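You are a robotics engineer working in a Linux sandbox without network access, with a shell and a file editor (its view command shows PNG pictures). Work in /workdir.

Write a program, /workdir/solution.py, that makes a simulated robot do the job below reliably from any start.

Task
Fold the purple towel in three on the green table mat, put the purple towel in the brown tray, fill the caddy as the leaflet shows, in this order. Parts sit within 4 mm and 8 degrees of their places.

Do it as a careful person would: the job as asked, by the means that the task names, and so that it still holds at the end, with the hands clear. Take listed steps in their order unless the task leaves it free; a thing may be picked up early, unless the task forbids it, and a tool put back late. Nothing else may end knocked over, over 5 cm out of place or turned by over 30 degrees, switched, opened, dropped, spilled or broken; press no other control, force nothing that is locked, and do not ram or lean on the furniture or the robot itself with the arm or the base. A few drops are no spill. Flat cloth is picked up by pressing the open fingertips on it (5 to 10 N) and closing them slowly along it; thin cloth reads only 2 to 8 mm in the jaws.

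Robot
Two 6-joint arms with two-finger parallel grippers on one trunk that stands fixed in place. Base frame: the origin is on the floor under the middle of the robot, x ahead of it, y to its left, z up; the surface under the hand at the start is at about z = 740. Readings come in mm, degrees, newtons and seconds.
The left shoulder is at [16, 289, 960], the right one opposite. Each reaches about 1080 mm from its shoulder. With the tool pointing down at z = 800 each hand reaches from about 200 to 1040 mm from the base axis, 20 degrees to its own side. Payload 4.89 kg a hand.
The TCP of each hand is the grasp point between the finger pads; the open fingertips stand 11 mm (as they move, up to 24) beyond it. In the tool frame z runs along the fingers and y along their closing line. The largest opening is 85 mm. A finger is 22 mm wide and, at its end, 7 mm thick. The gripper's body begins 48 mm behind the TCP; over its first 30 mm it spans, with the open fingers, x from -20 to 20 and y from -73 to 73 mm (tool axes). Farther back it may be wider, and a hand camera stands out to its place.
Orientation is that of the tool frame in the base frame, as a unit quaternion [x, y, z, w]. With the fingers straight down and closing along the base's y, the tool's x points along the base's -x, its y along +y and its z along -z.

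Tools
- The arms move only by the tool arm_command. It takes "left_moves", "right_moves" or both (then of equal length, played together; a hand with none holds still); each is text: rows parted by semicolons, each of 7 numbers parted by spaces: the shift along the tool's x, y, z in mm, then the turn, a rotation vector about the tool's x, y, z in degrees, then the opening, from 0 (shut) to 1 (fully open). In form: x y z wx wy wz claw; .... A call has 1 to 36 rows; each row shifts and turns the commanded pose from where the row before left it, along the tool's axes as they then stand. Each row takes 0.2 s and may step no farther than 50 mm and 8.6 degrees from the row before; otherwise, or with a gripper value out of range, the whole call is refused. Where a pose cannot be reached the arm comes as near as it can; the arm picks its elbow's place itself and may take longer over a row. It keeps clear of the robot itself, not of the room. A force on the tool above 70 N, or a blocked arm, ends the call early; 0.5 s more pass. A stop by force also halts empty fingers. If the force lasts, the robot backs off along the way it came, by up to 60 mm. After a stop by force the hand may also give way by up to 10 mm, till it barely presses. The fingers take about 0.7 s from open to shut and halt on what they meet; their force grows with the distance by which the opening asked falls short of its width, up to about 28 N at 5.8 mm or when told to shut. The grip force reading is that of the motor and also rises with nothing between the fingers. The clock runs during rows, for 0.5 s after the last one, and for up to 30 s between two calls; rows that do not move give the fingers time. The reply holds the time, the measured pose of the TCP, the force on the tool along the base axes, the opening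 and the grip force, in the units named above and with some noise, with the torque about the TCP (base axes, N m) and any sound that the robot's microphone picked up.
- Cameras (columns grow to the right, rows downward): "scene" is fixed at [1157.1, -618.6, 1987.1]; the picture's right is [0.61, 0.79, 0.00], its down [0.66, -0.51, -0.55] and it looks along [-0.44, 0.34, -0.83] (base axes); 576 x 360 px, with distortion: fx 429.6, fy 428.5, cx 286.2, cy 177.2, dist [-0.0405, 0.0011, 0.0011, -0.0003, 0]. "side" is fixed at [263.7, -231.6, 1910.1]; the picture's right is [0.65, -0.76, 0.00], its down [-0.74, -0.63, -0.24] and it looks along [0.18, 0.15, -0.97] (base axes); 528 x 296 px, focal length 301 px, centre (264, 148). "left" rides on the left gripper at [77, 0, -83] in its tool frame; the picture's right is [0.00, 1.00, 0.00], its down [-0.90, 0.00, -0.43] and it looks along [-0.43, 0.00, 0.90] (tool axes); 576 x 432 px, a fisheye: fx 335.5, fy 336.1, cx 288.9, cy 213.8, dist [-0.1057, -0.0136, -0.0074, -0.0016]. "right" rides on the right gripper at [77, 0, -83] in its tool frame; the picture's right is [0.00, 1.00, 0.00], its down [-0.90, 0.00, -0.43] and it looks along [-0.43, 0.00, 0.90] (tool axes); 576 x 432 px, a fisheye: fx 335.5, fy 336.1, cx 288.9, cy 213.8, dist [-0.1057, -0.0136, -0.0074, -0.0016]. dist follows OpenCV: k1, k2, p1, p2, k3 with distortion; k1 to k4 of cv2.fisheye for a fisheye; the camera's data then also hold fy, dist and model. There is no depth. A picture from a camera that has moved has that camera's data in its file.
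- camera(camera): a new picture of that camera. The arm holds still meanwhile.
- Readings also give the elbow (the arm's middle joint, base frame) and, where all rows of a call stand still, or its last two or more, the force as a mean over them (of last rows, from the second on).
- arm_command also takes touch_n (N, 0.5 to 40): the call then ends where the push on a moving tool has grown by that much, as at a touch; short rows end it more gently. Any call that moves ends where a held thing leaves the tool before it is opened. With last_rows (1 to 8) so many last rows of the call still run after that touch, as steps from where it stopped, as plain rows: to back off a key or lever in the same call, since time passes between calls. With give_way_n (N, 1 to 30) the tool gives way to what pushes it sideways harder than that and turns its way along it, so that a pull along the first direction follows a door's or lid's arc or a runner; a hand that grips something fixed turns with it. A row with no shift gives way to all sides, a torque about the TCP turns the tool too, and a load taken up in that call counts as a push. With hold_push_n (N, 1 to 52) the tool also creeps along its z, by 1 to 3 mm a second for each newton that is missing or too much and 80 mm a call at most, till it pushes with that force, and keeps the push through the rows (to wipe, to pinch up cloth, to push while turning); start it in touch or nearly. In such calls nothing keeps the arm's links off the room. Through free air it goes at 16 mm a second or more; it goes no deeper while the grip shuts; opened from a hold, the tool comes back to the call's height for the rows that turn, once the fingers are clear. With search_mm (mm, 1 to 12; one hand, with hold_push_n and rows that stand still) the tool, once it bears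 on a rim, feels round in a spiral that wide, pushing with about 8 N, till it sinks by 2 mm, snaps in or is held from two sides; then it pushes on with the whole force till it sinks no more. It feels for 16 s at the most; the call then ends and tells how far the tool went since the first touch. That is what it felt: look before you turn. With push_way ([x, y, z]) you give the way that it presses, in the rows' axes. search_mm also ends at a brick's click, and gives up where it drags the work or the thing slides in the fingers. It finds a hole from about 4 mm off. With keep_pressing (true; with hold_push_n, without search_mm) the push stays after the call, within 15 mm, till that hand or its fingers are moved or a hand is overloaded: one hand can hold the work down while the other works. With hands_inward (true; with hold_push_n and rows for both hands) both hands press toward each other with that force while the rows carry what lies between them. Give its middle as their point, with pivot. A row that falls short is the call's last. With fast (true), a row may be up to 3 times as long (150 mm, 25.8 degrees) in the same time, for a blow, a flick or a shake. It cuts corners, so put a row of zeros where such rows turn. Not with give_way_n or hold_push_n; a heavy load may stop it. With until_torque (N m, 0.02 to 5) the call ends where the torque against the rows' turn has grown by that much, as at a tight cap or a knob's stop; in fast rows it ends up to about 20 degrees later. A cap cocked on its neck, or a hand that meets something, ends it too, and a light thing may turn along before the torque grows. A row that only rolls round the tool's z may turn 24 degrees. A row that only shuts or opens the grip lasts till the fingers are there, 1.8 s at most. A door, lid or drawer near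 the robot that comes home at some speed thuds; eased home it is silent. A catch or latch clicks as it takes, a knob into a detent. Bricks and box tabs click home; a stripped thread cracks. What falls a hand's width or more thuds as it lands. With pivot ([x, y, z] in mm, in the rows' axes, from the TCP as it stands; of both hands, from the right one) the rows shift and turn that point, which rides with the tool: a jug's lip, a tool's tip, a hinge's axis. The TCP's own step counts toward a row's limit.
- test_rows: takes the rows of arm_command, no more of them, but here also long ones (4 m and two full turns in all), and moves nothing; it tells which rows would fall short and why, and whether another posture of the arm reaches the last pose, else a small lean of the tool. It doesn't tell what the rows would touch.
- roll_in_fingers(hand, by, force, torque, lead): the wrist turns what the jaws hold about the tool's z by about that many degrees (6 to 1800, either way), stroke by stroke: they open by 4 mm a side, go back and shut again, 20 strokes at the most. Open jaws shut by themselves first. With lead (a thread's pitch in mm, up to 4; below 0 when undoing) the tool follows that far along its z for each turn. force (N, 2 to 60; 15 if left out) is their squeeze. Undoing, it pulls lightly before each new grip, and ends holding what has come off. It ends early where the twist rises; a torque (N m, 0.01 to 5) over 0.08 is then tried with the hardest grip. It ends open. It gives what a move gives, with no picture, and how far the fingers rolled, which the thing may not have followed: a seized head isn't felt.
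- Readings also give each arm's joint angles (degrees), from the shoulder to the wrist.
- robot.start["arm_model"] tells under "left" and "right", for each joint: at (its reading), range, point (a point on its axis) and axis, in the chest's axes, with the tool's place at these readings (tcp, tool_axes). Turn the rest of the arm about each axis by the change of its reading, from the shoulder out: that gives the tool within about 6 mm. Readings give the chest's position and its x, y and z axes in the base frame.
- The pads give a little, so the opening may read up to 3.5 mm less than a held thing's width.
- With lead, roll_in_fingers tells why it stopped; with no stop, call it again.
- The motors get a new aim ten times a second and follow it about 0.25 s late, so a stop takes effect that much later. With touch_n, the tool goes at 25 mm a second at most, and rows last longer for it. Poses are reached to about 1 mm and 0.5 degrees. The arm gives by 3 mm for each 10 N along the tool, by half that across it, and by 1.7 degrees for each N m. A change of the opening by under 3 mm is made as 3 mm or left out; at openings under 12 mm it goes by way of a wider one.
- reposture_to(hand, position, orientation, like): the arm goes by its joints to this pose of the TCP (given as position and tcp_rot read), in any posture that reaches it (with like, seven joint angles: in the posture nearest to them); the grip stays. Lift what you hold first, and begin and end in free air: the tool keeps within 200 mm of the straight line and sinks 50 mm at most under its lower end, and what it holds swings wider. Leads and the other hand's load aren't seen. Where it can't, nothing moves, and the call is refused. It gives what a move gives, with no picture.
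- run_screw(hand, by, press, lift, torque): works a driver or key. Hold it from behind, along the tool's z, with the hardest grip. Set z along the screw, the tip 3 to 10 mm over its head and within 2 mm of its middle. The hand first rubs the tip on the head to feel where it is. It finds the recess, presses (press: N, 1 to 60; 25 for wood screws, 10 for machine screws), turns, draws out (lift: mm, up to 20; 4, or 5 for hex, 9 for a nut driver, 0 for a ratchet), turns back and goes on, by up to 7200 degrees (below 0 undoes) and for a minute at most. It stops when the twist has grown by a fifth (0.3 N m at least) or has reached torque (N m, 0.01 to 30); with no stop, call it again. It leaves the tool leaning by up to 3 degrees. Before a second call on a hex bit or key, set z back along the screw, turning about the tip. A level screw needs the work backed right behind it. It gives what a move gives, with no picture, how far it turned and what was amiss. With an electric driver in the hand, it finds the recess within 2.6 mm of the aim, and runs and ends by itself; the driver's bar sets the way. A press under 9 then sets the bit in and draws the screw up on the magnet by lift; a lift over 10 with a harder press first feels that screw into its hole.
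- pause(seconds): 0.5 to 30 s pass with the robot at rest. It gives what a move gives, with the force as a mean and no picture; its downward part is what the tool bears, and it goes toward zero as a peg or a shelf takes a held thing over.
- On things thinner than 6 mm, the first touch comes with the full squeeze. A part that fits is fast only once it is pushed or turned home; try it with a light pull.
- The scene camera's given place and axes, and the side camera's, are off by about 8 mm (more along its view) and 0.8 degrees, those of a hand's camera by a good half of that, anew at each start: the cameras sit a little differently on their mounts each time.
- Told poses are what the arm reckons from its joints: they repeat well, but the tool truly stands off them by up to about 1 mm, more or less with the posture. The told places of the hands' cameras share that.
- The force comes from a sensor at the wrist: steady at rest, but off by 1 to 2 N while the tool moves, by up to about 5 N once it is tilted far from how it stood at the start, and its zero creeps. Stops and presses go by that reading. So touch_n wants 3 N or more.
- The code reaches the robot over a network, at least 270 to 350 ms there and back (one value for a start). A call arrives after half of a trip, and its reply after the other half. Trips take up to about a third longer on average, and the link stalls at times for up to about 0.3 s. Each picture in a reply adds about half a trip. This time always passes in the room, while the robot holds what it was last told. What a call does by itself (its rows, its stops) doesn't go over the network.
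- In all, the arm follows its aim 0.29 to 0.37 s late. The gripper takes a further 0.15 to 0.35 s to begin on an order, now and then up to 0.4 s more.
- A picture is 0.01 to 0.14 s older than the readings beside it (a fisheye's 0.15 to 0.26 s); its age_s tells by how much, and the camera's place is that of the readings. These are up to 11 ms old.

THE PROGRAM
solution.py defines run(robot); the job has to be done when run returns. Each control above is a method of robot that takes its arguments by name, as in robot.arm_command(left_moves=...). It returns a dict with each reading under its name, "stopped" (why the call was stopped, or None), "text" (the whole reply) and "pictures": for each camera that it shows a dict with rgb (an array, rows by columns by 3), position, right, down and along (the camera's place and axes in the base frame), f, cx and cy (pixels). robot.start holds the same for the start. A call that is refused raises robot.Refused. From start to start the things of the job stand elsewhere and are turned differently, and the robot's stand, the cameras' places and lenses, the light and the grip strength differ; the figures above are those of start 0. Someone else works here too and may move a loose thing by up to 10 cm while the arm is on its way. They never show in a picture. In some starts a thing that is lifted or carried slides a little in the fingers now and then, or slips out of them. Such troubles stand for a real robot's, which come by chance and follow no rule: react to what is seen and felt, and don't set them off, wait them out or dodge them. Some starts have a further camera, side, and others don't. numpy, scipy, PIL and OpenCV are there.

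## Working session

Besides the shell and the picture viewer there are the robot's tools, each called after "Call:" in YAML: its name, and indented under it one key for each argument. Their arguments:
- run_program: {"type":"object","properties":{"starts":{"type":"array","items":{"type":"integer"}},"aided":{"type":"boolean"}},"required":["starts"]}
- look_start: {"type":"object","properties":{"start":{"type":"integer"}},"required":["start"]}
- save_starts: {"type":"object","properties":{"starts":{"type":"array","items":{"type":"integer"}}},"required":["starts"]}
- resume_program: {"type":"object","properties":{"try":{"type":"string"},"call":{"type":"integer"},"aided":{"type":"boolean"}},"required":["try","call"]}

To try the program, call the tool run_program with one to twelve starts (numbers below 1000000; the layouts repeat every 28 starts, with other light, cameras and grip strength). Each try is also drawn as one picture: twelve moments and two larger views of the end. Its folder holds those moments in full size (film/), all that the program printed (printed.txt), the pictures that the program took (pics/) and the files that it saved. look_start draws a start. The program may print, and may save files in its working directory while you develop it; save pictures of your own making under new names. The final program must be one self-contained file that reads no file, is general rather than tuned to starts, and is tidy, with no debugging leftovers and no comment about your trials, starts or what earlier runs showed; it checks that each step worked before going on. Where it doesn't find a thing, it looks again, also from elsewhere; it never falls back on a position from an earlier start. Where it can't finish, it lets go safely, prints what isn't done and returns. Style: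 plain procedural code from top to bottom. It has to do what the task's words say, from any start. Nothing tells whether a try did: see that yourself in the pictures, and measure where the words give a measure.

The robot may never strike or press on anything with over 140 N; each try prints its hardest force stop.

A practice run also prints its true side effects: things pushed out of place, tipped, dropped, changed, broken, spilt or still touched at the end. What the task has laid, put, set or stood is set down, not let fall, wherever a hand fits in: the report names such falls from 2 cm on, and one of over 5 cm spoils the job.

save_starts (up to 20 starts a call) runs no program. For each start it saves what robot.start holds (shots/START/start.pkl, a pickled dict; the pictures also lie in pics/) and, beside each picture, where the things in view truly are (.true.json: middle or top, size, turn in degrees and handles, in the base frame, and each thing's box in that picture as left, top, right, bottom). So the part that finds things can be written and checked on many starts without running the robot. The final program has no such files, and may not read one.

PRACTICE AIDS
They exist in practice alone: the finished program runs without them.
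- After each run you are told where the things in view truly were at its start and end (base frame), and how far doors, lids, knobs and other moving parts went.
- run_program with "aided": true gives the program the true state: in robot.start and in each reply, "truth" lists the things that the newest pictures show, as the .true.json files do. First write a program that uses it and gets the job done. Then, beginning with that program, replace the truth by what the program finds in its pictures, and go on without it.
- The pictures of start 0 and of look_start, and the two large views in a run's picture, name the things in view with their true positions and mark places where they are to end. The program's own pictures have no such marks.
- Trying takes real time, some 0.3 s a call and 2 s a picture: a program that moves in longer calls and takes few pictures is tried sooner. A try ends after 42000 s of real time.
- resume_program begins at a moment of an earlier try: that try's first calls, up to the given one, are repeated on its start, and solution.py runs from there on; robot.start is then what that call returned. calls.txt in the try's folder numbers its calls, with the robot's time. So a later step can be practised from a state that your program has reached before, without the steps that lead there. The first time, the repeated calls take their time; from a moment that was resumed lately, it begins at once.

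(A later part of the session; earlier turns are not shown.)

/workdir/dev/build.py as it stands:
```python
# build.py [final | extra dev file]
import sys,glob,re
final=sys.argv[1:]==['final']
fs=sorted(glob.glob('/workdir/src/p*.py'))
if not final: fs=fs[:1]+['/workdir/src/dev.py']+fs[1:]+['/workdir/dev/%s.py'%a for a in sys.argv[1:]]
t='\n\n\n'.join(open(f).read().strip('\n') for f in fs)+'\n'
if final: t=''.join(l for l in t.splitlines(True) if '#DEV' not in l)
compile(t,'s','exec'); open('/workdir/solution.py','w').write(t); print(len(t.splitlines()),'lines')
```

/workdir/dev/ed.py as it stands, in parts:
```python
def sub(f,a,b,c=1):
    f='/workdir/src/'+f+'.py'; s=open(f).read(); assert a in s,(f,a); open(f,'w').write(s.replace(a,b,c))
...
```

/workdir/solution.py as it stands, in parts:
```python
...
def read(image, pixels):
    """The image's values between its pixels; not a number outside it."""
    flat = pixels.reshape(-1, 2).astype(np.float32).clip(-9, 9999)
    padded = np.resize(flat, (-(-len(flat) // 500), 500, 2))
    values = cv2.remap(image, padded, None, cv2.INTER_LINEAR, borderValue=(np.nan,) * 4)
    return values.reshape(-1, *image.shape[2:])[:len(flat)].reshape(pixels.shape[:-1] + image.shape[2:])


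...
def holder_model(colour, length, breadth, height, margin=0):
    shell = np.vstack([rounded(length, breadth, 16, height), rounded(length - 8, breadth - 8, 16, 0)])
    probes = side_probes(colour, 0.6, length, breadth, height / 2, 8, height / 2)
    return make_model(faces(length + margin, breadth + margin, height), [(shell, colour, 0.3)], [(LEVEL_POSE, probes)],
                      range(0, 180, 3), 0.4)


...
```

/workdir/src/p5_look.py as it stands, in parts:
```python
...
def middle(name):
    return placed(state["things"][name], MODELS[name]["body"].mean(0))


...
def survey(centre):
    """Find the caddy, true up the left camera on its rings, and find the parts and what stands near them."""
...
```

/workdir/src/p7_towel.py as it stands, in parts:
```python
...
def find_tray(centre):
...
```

View /workdir/runs/085_start4056/film.png

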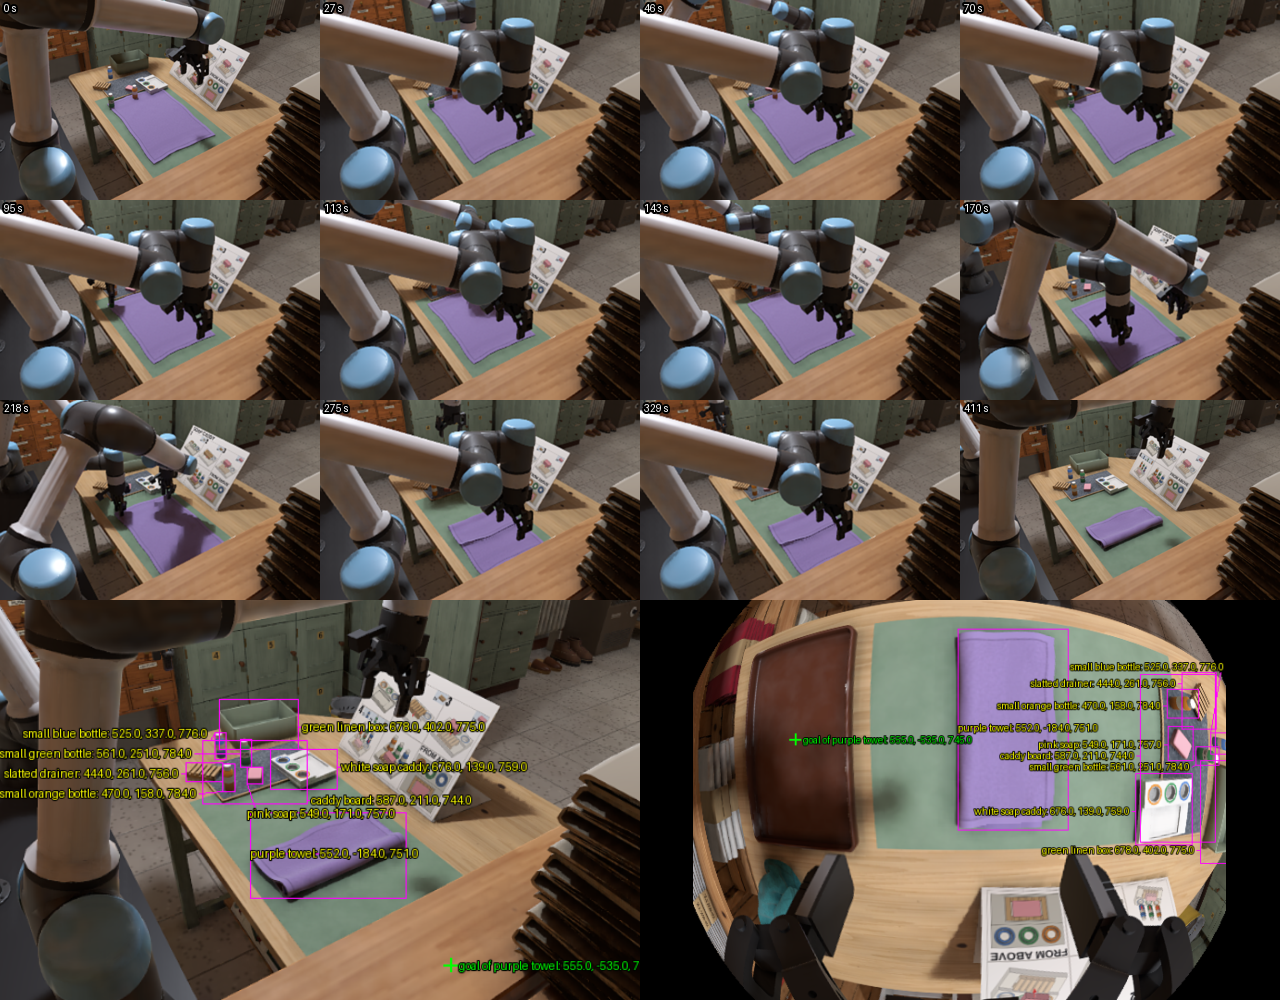

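```bash
cd /workdir && cat dev/ed.py && python3 - <<'E'
import sys
sys.path.insert(0,'dev')
from ed import sub
sub('p4_models','holder_model("brown", 375, 235, 28)','holder_model("brown", 375, 235, 28, 18)')
sub('p4_models','def holder_model(colour, length, breadth, height, margin=0):','def holder_model(colour, length, breadth, height, margin):')
sub('p7_towel','''    if early:
        survey(''','''    if early:
        find_tray(middle("tray"))
        survey(''')
E
grep -n '"tray"' src/*.py; cat src/p6_parts.py src/p8_run.py
```

```text
def sub(f,a,b,c=1):
    f='/workdir/src/'+f+'.py'; s=open(f).read(); assert a in s,(f,a); open(f,'w').write(s.replace(a,b,c))
def cut(f,a,b,new):
    f='/workdir/src/'+f+'.py'; s=open(f).read(); i=s.index(a); j=s.index(b,i) if b else len(s); open(f,'w').write(s[:i]+new+s[j:])
src/p4_models.py:103:          "tray": holder_model("brown", 375, 235, 28, 18), "box": holder_model("sage", 194, 134, 70, 6)}
src/p7_towel.py:135:        find_tray(middle("tray"))
src/p7_towel.py:340:    if not (views and note("tray", detect(views, "tray", centre, (150, 170)))):
src/p7_towel.py:341:        search("tray", centre)
src/p7_towel.py:342:    p, R = state["things"]["tray"]
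src/p7_towel.py:416:    tray = find_tray(middle("tray"))
src/p7_towel.py:432:        tray = find_tray(middle("tray"))
# ---------------------------------------------------------------- room round the gripper

def bodies(*left_out):
    return np.vstack([placed(pose, MODELS[name]["body"]) for name, pose in state["things"].items()
                      if name not in left_out])


def hand_gap(pose, opening, points):
    """The least distance from the gripper to any of these points."""
    boxes = gripper_boxes(opening)
    near = placed(inverse(pose), points[np.linalg.norm(points - pose[0], axis=1) < 190])
    outside = np.maximum(boxes[:, :1] - near, near - boxes[:, 1:])
    return (np.linalg.norm(outside.clip(0), axis=2) + outside.max(2).clip(None, 0)).min(initial=99)


def gripper_points(pose, opening):
    return placed(pose, np.vstack([grid(*(np.linspace(low, high, int((high - low) / 10) + 2) for low, high in box.T))
                                   for box in gripper_boxes(opening)]))


def height_above_table(pose, opening):
    return pose[0][2] + (gripper_boxes(opening) * pose[1][2]).min(1).sum(1).min() - TABLE


def backed(pose, distance):
    return pose[0] - distance * pose[1][:, 2], pose[1]


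def hover(pose):
    """The pose from which the hand comes straight in."""
    return backed(pose, max(70, (CLEAR - pose[0][2]) / -pose[1][2, 2]))


def cheapest(options, hands, left_out, passed=()):
    """Of options (cost, tool pose, width, opening, ...) the best one with room for arm and gripper, and its hand."""
    everything, loose = bodies(*left_out), bodies(*left_out, "board", *passed)
    best, least = (None, None), np.inf
    for option in sorted(options, key=lambda option: option[0]):
        cost, pose, closed, opening = option[:4]
        if cost >= least:
            break
        for hand in hands:
            room = min(arm_room({hand: station, other(hand): rest_pose(other(hand))})
                       for station in (pose, hover(pose), (at_height(pose[0], CLEAR), pose[1])))
            if room < 0 or height_above_table(pose, closed) < 1 or hand_gap(pose, closed, everything) < 0.5:
                continue
            gap = min(hand_gap(backed(pose, distance), opening, loose) for distance in (0, 35, 70))
            total = cost + 60 * (hand != hands[0]) + 3 * max(0, 14 - gap) + 0.1 * max(0, 20 - room) ** 2
            if gap > 2 and total < least:
                best, least = (hand, option), total
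    return best


# ---------------------------------------------------------------- picking up

STRAIGHT = {0: 0, 12: 15, -12: 15, 25: 40, -25: 40}  # leans of the tool, with their costs
ASLANT = {50: 0, 42: 10, 90: 150, -90: 150}  # the first two leave room to turn a flat part by a right angle


def flat_holds(name, pose):
    """Holds on the drainer or soap: (fingertips' place, up, closing line, width, leans)."""
    lengthwise, across, top = pose[1].T * (-1 if posture(pose) == "upturned" else 1)
    upright = posture(pose) == "upright"
    centre, rise = placed(pose, MODELS[name]["body"].mean(0)), 1 if name == "drainer" and upright else -3.5
    sides = [(across, 52)] if name == "drainer" else [(across, 36), (lengthwise, 56)]
    ups = (top, -top) if name == "soap" and posture(pose) == "tipped" else (top,)
    return [(centre + rise * up, up, sign * y, closed, STRAIGHT if upright else ASLANT)
            for up in ups for y, closed in sides for sign in (1, -1)]


def bottle_holds(pose):
    _, across, axis = pose[1].T
    if posture(pose) == "upright":
        return [(placed(pose, 30 * UP), axis, turn(yaw * axis) @ across, 26, STRAIGHT) for yaw in range(0, 360, 15)]
    y = unit(np.cross(UP, axis))
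    up, leans = np.cross(axis, y), {50: 0, 42: 10, 25: 160, 0: 150, -25: 160}
    return [(placed(pose, 32 * UP) - depth * up, up, sign * y, 26,
             {sign * lean: cost + 5 * (8 - depth) for lean, cost in leans.items()})
            for sign in (1, -1) for depth in (8, 4)]


def grasps(name, pose=None):
    """Ways to take a part as it lies, or in another pose: (cost, tool pose, width between the pads, opening)."""
    pose = pose or state["things"][name]
    holds, rolls = (bottle_holds(pose), (0,)) if name in RINGS else (flat_holds(name, pose), (0, 7, -7))
    options = []
    for tips, up, y, closed, leans in holds:
        for (lean, cost), roll in itertools.product(leans.items(), rolls):
            z = turn(lean * y) @ -up
            R = np.c_[np.cross(y, z), y, z] @ turn([roll, 0, 0])
            p = tips + 11 * abs(np.sin(np.radians(lean))) * up - tip_reach(closed) * R[:, 2]
            cost += 0.08 * abs(heading(-R[:, 0]) + 20) + 0.3 * closed + 6 * abs(roll)
            cost += 90 * sum(ramp(angle_between(y, tried), 30, 0) for place, tried in state["failed"][name]
                             if np.linalg.norm(place - pose[0]) < 10)
            options += [(cost + extra, (p, R), closed, closed + spare) for spare, extra in ((22, 0), (10, 15), (4, 90))]
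    return options


def reach_in(name, hand, pose, opening):
    """Come along the fingers to a grasp, if the part still lies there. True if they got round it untouched."""
    part = state["things"][name]
    depth = tip_reach(opening) - placed(inverse(pose), placed(part, MODELS[name]["body"]))[:, 2].min()
    if travel({hand: (*hover(pose), opening)}) or move({hand: [to(*backed(pose, depth + 22))]}, 16):
        return False
    settle([hand])
    seen, share = fit([picture(hand)], MODELS[name], part, np.eye(6, 2) * 2, (5, 2.5, 1.2))
    log("   last look", share, seen[0] - part[0])  #DEV
    if share < 0.3 or np.linalg.norm(seen[0] - part[0]) > 4 + len(state["failed"][name]):
        return False
    touched = move({hand: [to(*backed(pose, 8)), to(*pose, rows=4)]}, 5, touch_n=5)
    return not touched or (pose[0] - measured(hand)[0]) @ pose[1][:, 2] < 3


def withdraw(hand, opening):
    """Open the fingers that far and draw them straight out."""
    pose = aim(hand)[:2]
    move({hand: [to(opening=opening), to(rows=2), to(*backed(pose, 12), rows=3), to(*hover(pose))]}, 25)


def squared_grip(name, grip):
    """A part's pose in the tool frame once the pads have centred and squared it. The soap's nearer face is its top."""
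    R, centre = grip[1], MODELS[name]["body"].mean(0)
    if name in RINGS:
        R = turn(swing(R[:, 2], unit(R[:, 2] * (1, 0, 1)))) @ R
    else:
        side = R[:, abs(R[1]).argmax()]
        R = turn(swing(side, np.array([0, np.sign(side[1]), 0]))) @ R
    if name == "soap" and R[2, 2] > 0:
        R = R @ turn([180, 0, 0])
    return placed(grip, centre) * (1, 0, 1) - R @ centre, R


def close_views(name, hand="left", yaw=-30):
    make_way(hand)
    return look(hand, middle(name), 200, yaw, -30) + look(hand, middle(name), 190, yaw, 8)


def found_again(name, views):
    """Bring a part's pose up to date, wherever it lies by now. True if that is about where it was expected."""
    expected = middle(name)
    if track(views, name):
        return np.linalg.norm(middle(name) - expected) < 25
    search(name, expected)
    return False


def pick(name):
    """Take a part. Returns the hand, the part's pose in its tool frame and its width there; or None."""
    hand, option = cheapest(grasps(name), HANDS, [name])
    log("PICK", name, hand, option and (option[0], option[1][1][:, 2], heading(-option[1][1][:, 0]), option[2:]))  #DEV
    if not hand or not found_again(name, close_views(name, hand, heading(np.cross(option[1][1][:, 1], UP)))):
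        return None
    hand, option = cheapest(grasps(name), [hand], [name])
    if not hand:
        return None
    _, pose, closed, opening = option
    around = reach_in(name, hand, pose, opening)
    if around:
        move({hand: [to(opening=closed + 4, rows=2), to(opening=closed - 9, rows=4), to(rows=3)]})
    if not around or not closed - 5 < width(hand) < closed + 2:
        log("GRASP FAILED", around, width(hand))  #DEV
        state["failed"][name].append((state["things"][name][0], pose[1][:, 1]))
        withdraw(hand, opening)
        return None
    state["held"][hand] = name
    return hand, squared_grip(name, compose(inverse(measured(hand)), state["things"][name])), closed


# ---------------------------------------------------------------- putting down

def homes(name):
    """The poses that the leaflet gives a part, with their costs."""
    caddy = state["things"]["caddy"]
    if name in RINGS:
        return [(0, compose(caddy, (RINGS[name] - SOCKET_DEPTH * UP, turn(yaw * UP)))) for yaw in range(0, 360, 15)]
    return [(0, compose(caddy, (RECESS + 16 * (name == "soap") * UP, turn(yaw * UP)))) for yaw in (0, 180)]


def in_the_way(points):
    return state["lanes"].query(points)[0].min() < 10


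def free_spots(name, rest=LEVEL_POSE):
    """Poses with room to park a part, on the board or on the table beside it, with their costs; the best first."""
    board, body = state["things"]["board"], placed(rest, MODELS[name]["body"])
    neighbours, radius = cKDTree(bodies(name, "board")[:, :2]), np.linalg.norm(body[:, :2], axis=1).max()
    envelope = np.vstack([circle(radius + 4, z) for z in (0, body[:, 2].max())])
    spots = []
    for spot in grid(range(-130, 131, 13), range(-156, 157, 13), [0]):
        inside = min(155 - abs(spot[0]), 90 - abs(spot[1]))
        p = placed(board, spot + 8 * UP * (inside > 0))
        room = neighbours.query(p[:2])[0] - radius
        flat = inside > 6 + 0.7 * radius or inside < -8 - radius
        if flat and room > 14 and not in_the_way(p + envelope):
            if min(arm_room({"left": (p + 45 * UP, down(yaw))}) for yaw in (-90, 0)) > 10:
                off_board = (inside < 0) * (12 if p[1] > board[0][1] else 60)
                spots.append((max(0, 45 - room) + 0.03 * np.linalg.norm(p - middle(name)) + off_board, p))
    return [(cost, compose((p, turn(yaw * UP)), rest)) for cost, p in sorted(spots, key=lambda spot: spot[0])[:40]
            for yaw in range(0, 360, 30)]


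def handier_spots(name, hand):
    """Poses from which a held part can be righted with a new grip: a bottle lying another way, a flat part on end."""
    R, body = state["things"][name][1], MODELS[name]["body"]
    if name in RINGS:
        R = turn(-heading(R[:, 2]) * UP) @ R
        R = turn(swing(R[:, 2], np.eye(3)[0])) @ R
    else:
        R = turn(swing(max(circle(1, 0, 4), key=lambda side: aim(hand)[1][:, 2] @ R @ side), -UP))
    spots = free_spots(name, (-at_height(R @ body.mean(0), (body @ R[2]).min()), R))
    handy = ((cost, pose) for cost, pose in spots
             if cheapest([option for option in grasps(name, pose) if option[0] < 100], ["left"], [name])[0])
    return list(itertools.islice(handy, 30))


def parking_place(name, hold):
    return (choose_place(name, *hold, free_spots(name)) or choose_place(name, *hold, handier_spots(name, hold[0]))
            or state["things"][name])


def choose_place(name, hand, grip, closed, targets, passed=()):
    """The best of these poses for a held part, and the opening to let it go with."""
    options = []
    for cost, target in targets:
        pose = compose(target, inverse(grip))
        lean = angle_between(pose[1][:, 2], -UP)
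        cost += 0.2 * lean + 0.05 * np.linalg.norm(turn_vector(aim(hand)[1].T @ pose[1]))
        if lean < 53:
            options.append((cost, pose, closed, closed + 10, target))
    option = cheapest(options, [hand], [name], passed)[1]
    return option and option[4]


def carry(name, hand, grip, goal):
    """Bring a held part to a pose, no higher than it takes to pass over the others. True if it's still held."""
    goals, others, held = {hand: (*goal, aim(hand)[2])}, bodies(name), placed(grip, MODELS[name]["body"])
    tree, squeezed = cKDTree(others), width(hand)
    for floor in np.arange(aim(hand)[0][2] + 25, CLEAR + 60, 10):
        routes = plan_travel(goals, floor)
        if routes and all(tree.query(placed(pose, held))[0].min() > 16 and hand_gap(pose, squeezed, others) > 10
                          and placed(pose, held)[:, 2].min() > TABLE + 22 for pose in routes[hand][1:]):
            break
    return not travel(goals, floor) and width(hand) > squeezed - 3


def seen_in_hand(view, name, tool, grip):
    """The pose of a held part, which may have slid down or turned between the pads."""
    (p, R), (x, y, z), pads = compose(tool, grip), tool[1].T, backed(tool, -12)[0]
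    lever = np.radians(np.cross(y, p - pads))
    freedom = np.c_[np.r_[x, 0, 0, 0], np.r_[0.3 * y, 0, 0, 0], np.r_[2 * z, 0, 0, 0], np.r_[2 * lever, 2 * y]]
    guesses = [compose((pads - slid * UP, turn(angle * y)), (p - pads, R))
               for slid, angle in ((0, 0), (6, 0), (12, 0), (0, 15), (0, -15))]
    fits = [fit([view], MODELS[name], guess, freedom, (5, 3, 1.5, 0.8)) for guess in guesses]
    seen, share = max(fits, key=lambda result: result[1] + 0.15 * (result is fits[0]))
    log("   in hand", share, (seen[0] - p) @ tool[1], turn_vector(seen[1] @ R.T) @ tool[1]); log_found(name, (p, R), "felt"); log_found(name, seen, "seen")  #DEV
    return seen if share > 0.45 and np.linalg.norm(seen[0] - p) > 1.2 else (p, R)


def recheck(name, hand, grip, target, at_home):
    """Look at the part in the fingers and at the caddy under it. Returns grip and target, or None if amiss."""
    settle([hand])
    view, tool, caddy = picture(hand), measured(hand), state["things"]["caddy"]
    note(name, seen_in_hand(view, name, tool, grip))
    if at_home and not caddy_stayed([view], 0.55 - 0.08 * state["doubts"]):
        state["doubts"] += 1
        return None
    target = compose(state["things"]["caddy"], compose(inverse(caddy), target))
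    return compose(inverse(tool), state["things"][name]), target


def set_down(name, hand, grip, closed, target, at_home):
    """Lower the held part till it bears on its place, feeling for the seat if it lands on a rim, and let go."""
    pose = compose(target, inverse(grip))
    normal = state["things"]["caddy"][1][:, 2] if at_home else UP
    rim = at_home * (SOCKET_DEPTH if name in RINGS else 4.5 * (name == "drainer"))
    move({hand: [to(pose[0] + (rim + 7) * normal, pose[1], rows=2), to(rows=2)]}, 14)
    touched = move({hand: [to(pose[0] - (3 if at_home else 9) * normal)]}, 2, touch_n=4)
    high = (measured(hand)[0] - pose[0]) @ normal
    log("   set down", bool(touched), high)  #DEV
    if touched and rim and high > 0.6 * rim:
        move({hand: [to(rows=3)]}, hold_push_n=6, search_mm=4, push_way=list(-normal @ pose[1]))
        log("   searched", (measured(hand)[0] - pose[0]))  #DEV
    state["things"][name] = compose(measured(hand), grip)
    move({hand: [to(measured(hand)[0] + 0.2 * normal)]})
    withdraw(hand, closed + (3.5 if at_home and name == "drainer" else 10))
    state["held"][hand] = None


def shift_part(name, to_home):
    """One attempt to bring a part home or to a free spot. True if it was set down in the caddy.

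    A part that is not upright is first righted on a free spot.
    """
    hold = pick(name)
    if not hold:
        return False
    hand, grip, closed = hold
    ready = to_home and posture(state["things"][name]) == "upright"
    target = ready and choose_place(name, *hold, homes(name), ("caddy", "drainer"))
    for at_home in (True, False)[not target:]:
        target = target if at_home else parking_place(name, hold)
        pose = compose(target, inverse(grip))
        log("PLACE", name, at_home, target[0], pose[1][:, 2], heading(-pose[1][:, 0]))  #DEV
        if not carry(name, hand, grip, (pose[0] + 28 * UP, pose[1])):
            break
        checked = recheck(name, hand, grip, target, at_home)
        if checked:
            set_down(name, hand, checked[0], closed, checked[1], at_home)
            return at_home
    log("CARRY FAILED")  #DEV
    state["things"][name] = compose(measured(hand), grip)
    let_go(hand)
    return False


def let_go(hand):
    """Set down whatever the hand holds, open it and raise it."""
    if state["held"][hand] and width(hand) > aim(hand)[2] + 2:
        move({hand: [to(at_height(aim(hand)[0], TABLE + 20))]}, 4, touch_n=5)
    withdraw(hand, min(85, width(hand) + 16))
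    state["held"][hand] = None


def can_take(name):
    return bool(cheapest(grasps(name), HANDS, [name])[0])


def first_to_move(name):
    """A part itself if it can be taken as it lies, or else the loose neighbour that is most in the hand's way."""
    if not can_take(name):
        found_again(name, close_views(name))
    if can_take(name):
        return name
    loose = [part for part in PARTS if part in state["things"] and part not in {name, *state["home"]}]
    option = cheapest(grasps(name), HANDS, [name, *loose])[1]
    part = None
    if option:
        lane = np.vstack([gripper_points(backed(option[1], distance), option[3]) for distance in (0, 70)])
        state["lanes"] = cKDTree(np.vstack([state["lanes"].data, lane]))
        loose.sort(key=lambda part: np.linalg.norm(lane - middle(part), axis=1).min())
        part = next(filter(can_take, loose), None)
    require(part, f"no hand gets round the {TITLES.get(name, name)}")
    return part


def clear(lanes):
    """Park the parts that lie at these points, the tall ones first."""
    state["lanes"] = cKDTree(lanes)
    for _ in range(12):
        names = [name for name in reversed(PARTS) if name in state["things"]
                 and in_the_way(placed(state["things"][name], MODELS[name]["body"]))]
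        log("CLEAR", names)  #DEV
        if not names:
            return
        shift_part(first_to_move(max(names, key=lambda name: middle(name)[2])), False)
    require(False, "the parts that are in the way could not be put aside")


# ---------------------------------------------------------------- filling the caddy

def is_home(views, name, slack):
    """Whether these views show a part where the leaflet has it, within that slack to the side."""
    model, home = MODELS[name], homes(name)[0][1]
    above_rim = dict(model, pieces=model["pieces"][name in RINGS:])
    freedom = np.diag([3, 3, 3, 0.5, 0.5, 0.1] if name in RINGS else [3, 3, 3, 1.5, 1.5, 5])
    seen, share = fit(views, above_rim, home, freedom, (5, 3, 1.5))
    p, R = compose(inverse(home), seen)
    log("   home?", name, share, p, turn_vector(R)); log_found(name, seen, "seated")  #DEV
    sits = share > 0.5 and np.hypot(p[0], p[1]) < slack and abs(p[2]) < 3.5 and np.linalg.norm(turn_vector(R)) < 5
    return sits and note(name, seen)


def fill_caddy():
    """Put in one part after the other, and after each see which of them sit in their places."""
    see_caddy()
    clear(gripper_points(compose(state["things"]["caddy"], (RECESS + 30 * UP, down())), 62))
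    for attempt in range(18):
        name = next(name for name in PARTS if name not in state["home"])
        if name not in state["things"]:
            search(name, middle("board"))
        part = first_to_move(name)
        put_in = shift_part(part, part == name)
        views = see_caddy()
        if put_in:
            slack = min(3.2, 2.4 + 0.12 * attempt)
            hidden = {"drainer"} if "soap" in {name, *state["home"]} else set()
            state["home"] = hidden | {part for part in {name, *state["home"]} - hidden
                                      if is_home(views, part, slack) or is_home(close_views(part), part, slack)}
            if len(state["home"]) == len(PARTS):
                return
    require(False, f"the {TITLES.get(name, name)} does not sit in its place")
# ---------------------------------------------------------------- the job

def begin(robot):
    start = robot.start
    start = dev_start(robot)  #DEV
    chest, axes = np.array(start["chest position"]), np.array(start["chest axes"])
    state.clear()
    state.update(robot=robot, reply=start, things={}, home=set(), doubts=0, failed={name: [] for name in PARTS})
    state["base"] = {hand: chest + np.array(start["arm_model"][hand]["point"][0]) @ axes for hand in HANDS}
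    state["aim"] = {hand: (*measured(hand), min(width(hand), 85.0)) for hand in HANDS}
    state["table end"] = -np.inf
    state["held"] = dict.fromkeys(HANDS)
    state["mount"] = {hand: np.zeros(6) for hand in HANDS}
    state["mount proof"] = dict.fromkeys(HANDS, 0.5)
    state["gains"] = {hand: white_balance(start["pictures"][hand]["rgb"]) for hand in HANDS}


def run(robot):
    begin(robot)
    steps = {"fold the towel": fold_towel, "put it in the tray": towel_to_tray, "fill the caddy": fill_caddy}
    try:
        for title in list(steps):
            steps[title]()
            del steps[title]
        print("Done: the towel lies folded in the tray and the caddy is filled.")
    except (RuntimeError, robot.Refused) as trouble:
        print(f"Stopped because {trouble}. Not done: {', '.join(steps)}.")
        log("STOPPED", trouble)  #DEV
        for hand in HANDS:
            if state["held"][hand]:
                let_go(hand)
    rest_both()
    final_report()  #DEV
```

```bash
cd /workdir && python3 dev/build.py x20 && grep -l "SLIDE 1" runs/*/log.txt | head -20; grep -c "SLIDE -1" runs/08*/log.txt
```

```text
1733 lines
runs/021_start36/log.txt
runs/025_start17/log.txt
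runs/025_start201/log.txt
runs/025_start6/log.txt
runs/034_start0/log.txt
runs/034_start16/log.txt
runs/034_start26/log.txt
runs/034_start27/log.txt
runs/035_start1/log.txt
runs/035_start19/log.txt
runs/035_start2/log.txt
runs/035_start23/log.txt
runs/035_start25/log.txt
runs/035_start5/log.txt
runs/035_start6/log.txt
runs/035_start8/log.txt
runs/038_start1/log.txt
runs/038_start13/log.txt
runs/038_start14/log.txt
runs/038_start17/log.txt
runs/083_start16/log.txt:18
runs/083_start27/log.txt:17
runs/083_start4143/log.txt:18
runs/084_start4143/log.txt:0
runs/085_start16/log.txt:1
runs/085_start4056/log.txt:2
runs/085_start4143/log.txt:0
runs/085_start4201/log.txt:1
runs/085_start4317/log.txt:0
runs/085_start4346/log.txt:0
```

Call:
run_program:
  starts: [4056]
  aided: true

```text
start 4056: the program ran to its end; ended at 315 s after 138 calls; force stops 0; side effects: none; picture: runs/086_start4056/film.png
truly, at the start (base frame, mm): purple towel middle [555.0, -109.0, 743.0], its own corners [[399.0, -333.0, 744.0], [697.0, -336.0, 743.0], [705.0, 106.0, 745.0], [407.0, 109.0, 743.0]], 100% lying open; green table mat top [555.0, -110.0, 740.0], turned -90.0 degrees; tray top [555.0, -534.0, 745.0], turned -90.0 degrees; white soap caddy middle [676.0, 139.0, 759.0], turned 95.0 degrees; slatted drainer middle [444.0, 261.0, 756.0], turned -47.0 degrees; pink soap middle [559.0, 150.0, 757.0], turned -58.0 degrees; small orange bottle middle [545.0, 83.0, 781.0], turned 148.0 degrees; small green bottle middle [417.0, 76.0, 781.0], turned -10.0 degrees; small blue bottle middle [525.0, 337.0, 776.0], turned 104.0 degrees; green linen box middle [678.0, 402.0, 775.0], turned -95.0 degrees; caddy board middle [587.0, 211.0, 744.0], turned -90.0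 degrees; brown tray middle [555.0, -534.0, 754.0], turned -90.0 degrees; leaflet middle [919.0, -10.0, 873.0], turned -93.0 degrees
truly, at the end (base frame, mm): purple towel middle [553.0, -155.0, 751.0], its own corners [[404.0, -72.0, 743.0], [697.0, -78.0, 754.0], [697.0, -211.0, 764.0], [405.0, -202.0, 764.0]], 35% lying open; green table mat top [555.0, -110.0, 740.0], turned -90.0 degrees; tray top [555.0, -534.0, 745.0], turned -90.0 degrees; white soap caddy middle [676.0, 139.0, 759.0], turned 95.0 degrees; slatted drainer middle [444.0, 261.0, 756.0], turned -47.0 degrees; pink soap middle [548.0, 171.0, 757.0], turned -120.0 degrees; small orange bottle middle [560.0, 250.0, 784.0], turned 147.0 degrees; small green bottle middle [470.0, 158.0, 784.0], turned -11.0 degrees; small blue bottle middle [525.0, 337.0, 776.0], turned 104.0 degrees; green linen box middle [678.0, 402.0, 775.0], turned -95.0 degrees; caddy board middle [587.0, 211.0, 744.0], turned -90.0 degrees
```

```bash
cd /workdir && grep -n "SLIDE\|PINCH\|STATE\|SQUARE\|TOWEL true\|ARC" runs/086_start4056/log.txt | cut -c1-200; python3 dev/build.py final && awk 'length>120' solution.py && grep -c "DEV" solution.py; wc -l solution.py; python3 -c "import ast;ast.parse(open('/workdir/solution.py').read())"; cp -r src /tmp/src_bak_087
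```

```text
6:TOWEL true [[399, -333, 744], [697, -336, 743], [705, 106, 745], [407, 109, 743]] hull [[407, 109], [399, -333], [697, -336], [705, 106]] 745.0 1.0
127:TOWEL true [[399, -333, 744], [697, -336, 743], [705, 106, 745], [407, 109, 743]] hull [[407, 109], [399, -333], [697, -336], [705, 106]] 745.0 1.0
128:STATE 3 456.19 239.14 249.75 235.42
129:PINCH 1 [-131.6  127.2] [196.3 168.3] 30
130:SLIDE -1 48 178.88 226.88
143:TOWEL true [[398, -380, 744], [696, -383, 743], [705, 59, 744], [406, 62, 743]] hull [[406, 62], [398, -380], [696, -383], [705, 59]] 745.0 1.0
144:PINCH 1 [-128.  128.] [196. 196.] 20
145:SLIDE -1 38 180.0 218.0
158:TOWEL true [[398, -413, 744], [695, -415, 743], [703, 22, 744], [404, 24, 743]] hull [[404, 24], [398, -413], [695, -415], [703, 22]] 747.0 1.0
159:PINCH 1 [-131.1  125.1] [195.4 200.1] 0
170:ARC 1 30 [-109.4 -110.6]
180:TOWEL true [[397, -397, 744], [695, -400, 743], [698, -239, 750], [402, -234, 754]] hull [[412, -101], [397, -397], [695, -400], [703, -103]] 758.0 0.68
181:SQUARE? 239.11 332.11 [310. 298.] 0.95
182:STATE 2 298.0 252.6 254.6 235.42
183:PINCH -1 [-132.  124.] [-131. -129.] 10
184:SLIDE 1 28 104.0 132.0
196:TOWEL true [[398, -371, 744], [695, -374, 743], [699, -212, 750], [402, -207, 754]] hull [[413, -73], [398, -371], [695, -374], [704, -75]] 758.0 0.68
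197:PINCH -1 [-130.1  124. ] [-132.2 -129.9] 0
208:ARC -1 -30 [128.6 128.5]
218:TOWEL true [[404, -72, 743], [697, -78, 754], [697, -211, 764], [405, -202, 764]] hull [[404, -72], [405, -218], [699, -223], [697, -78]] 771.0 0.35
219:SQUARE? 117.06 190.06 [312. 152.] 0.96
1635 lines
0
1635 solution.py
```

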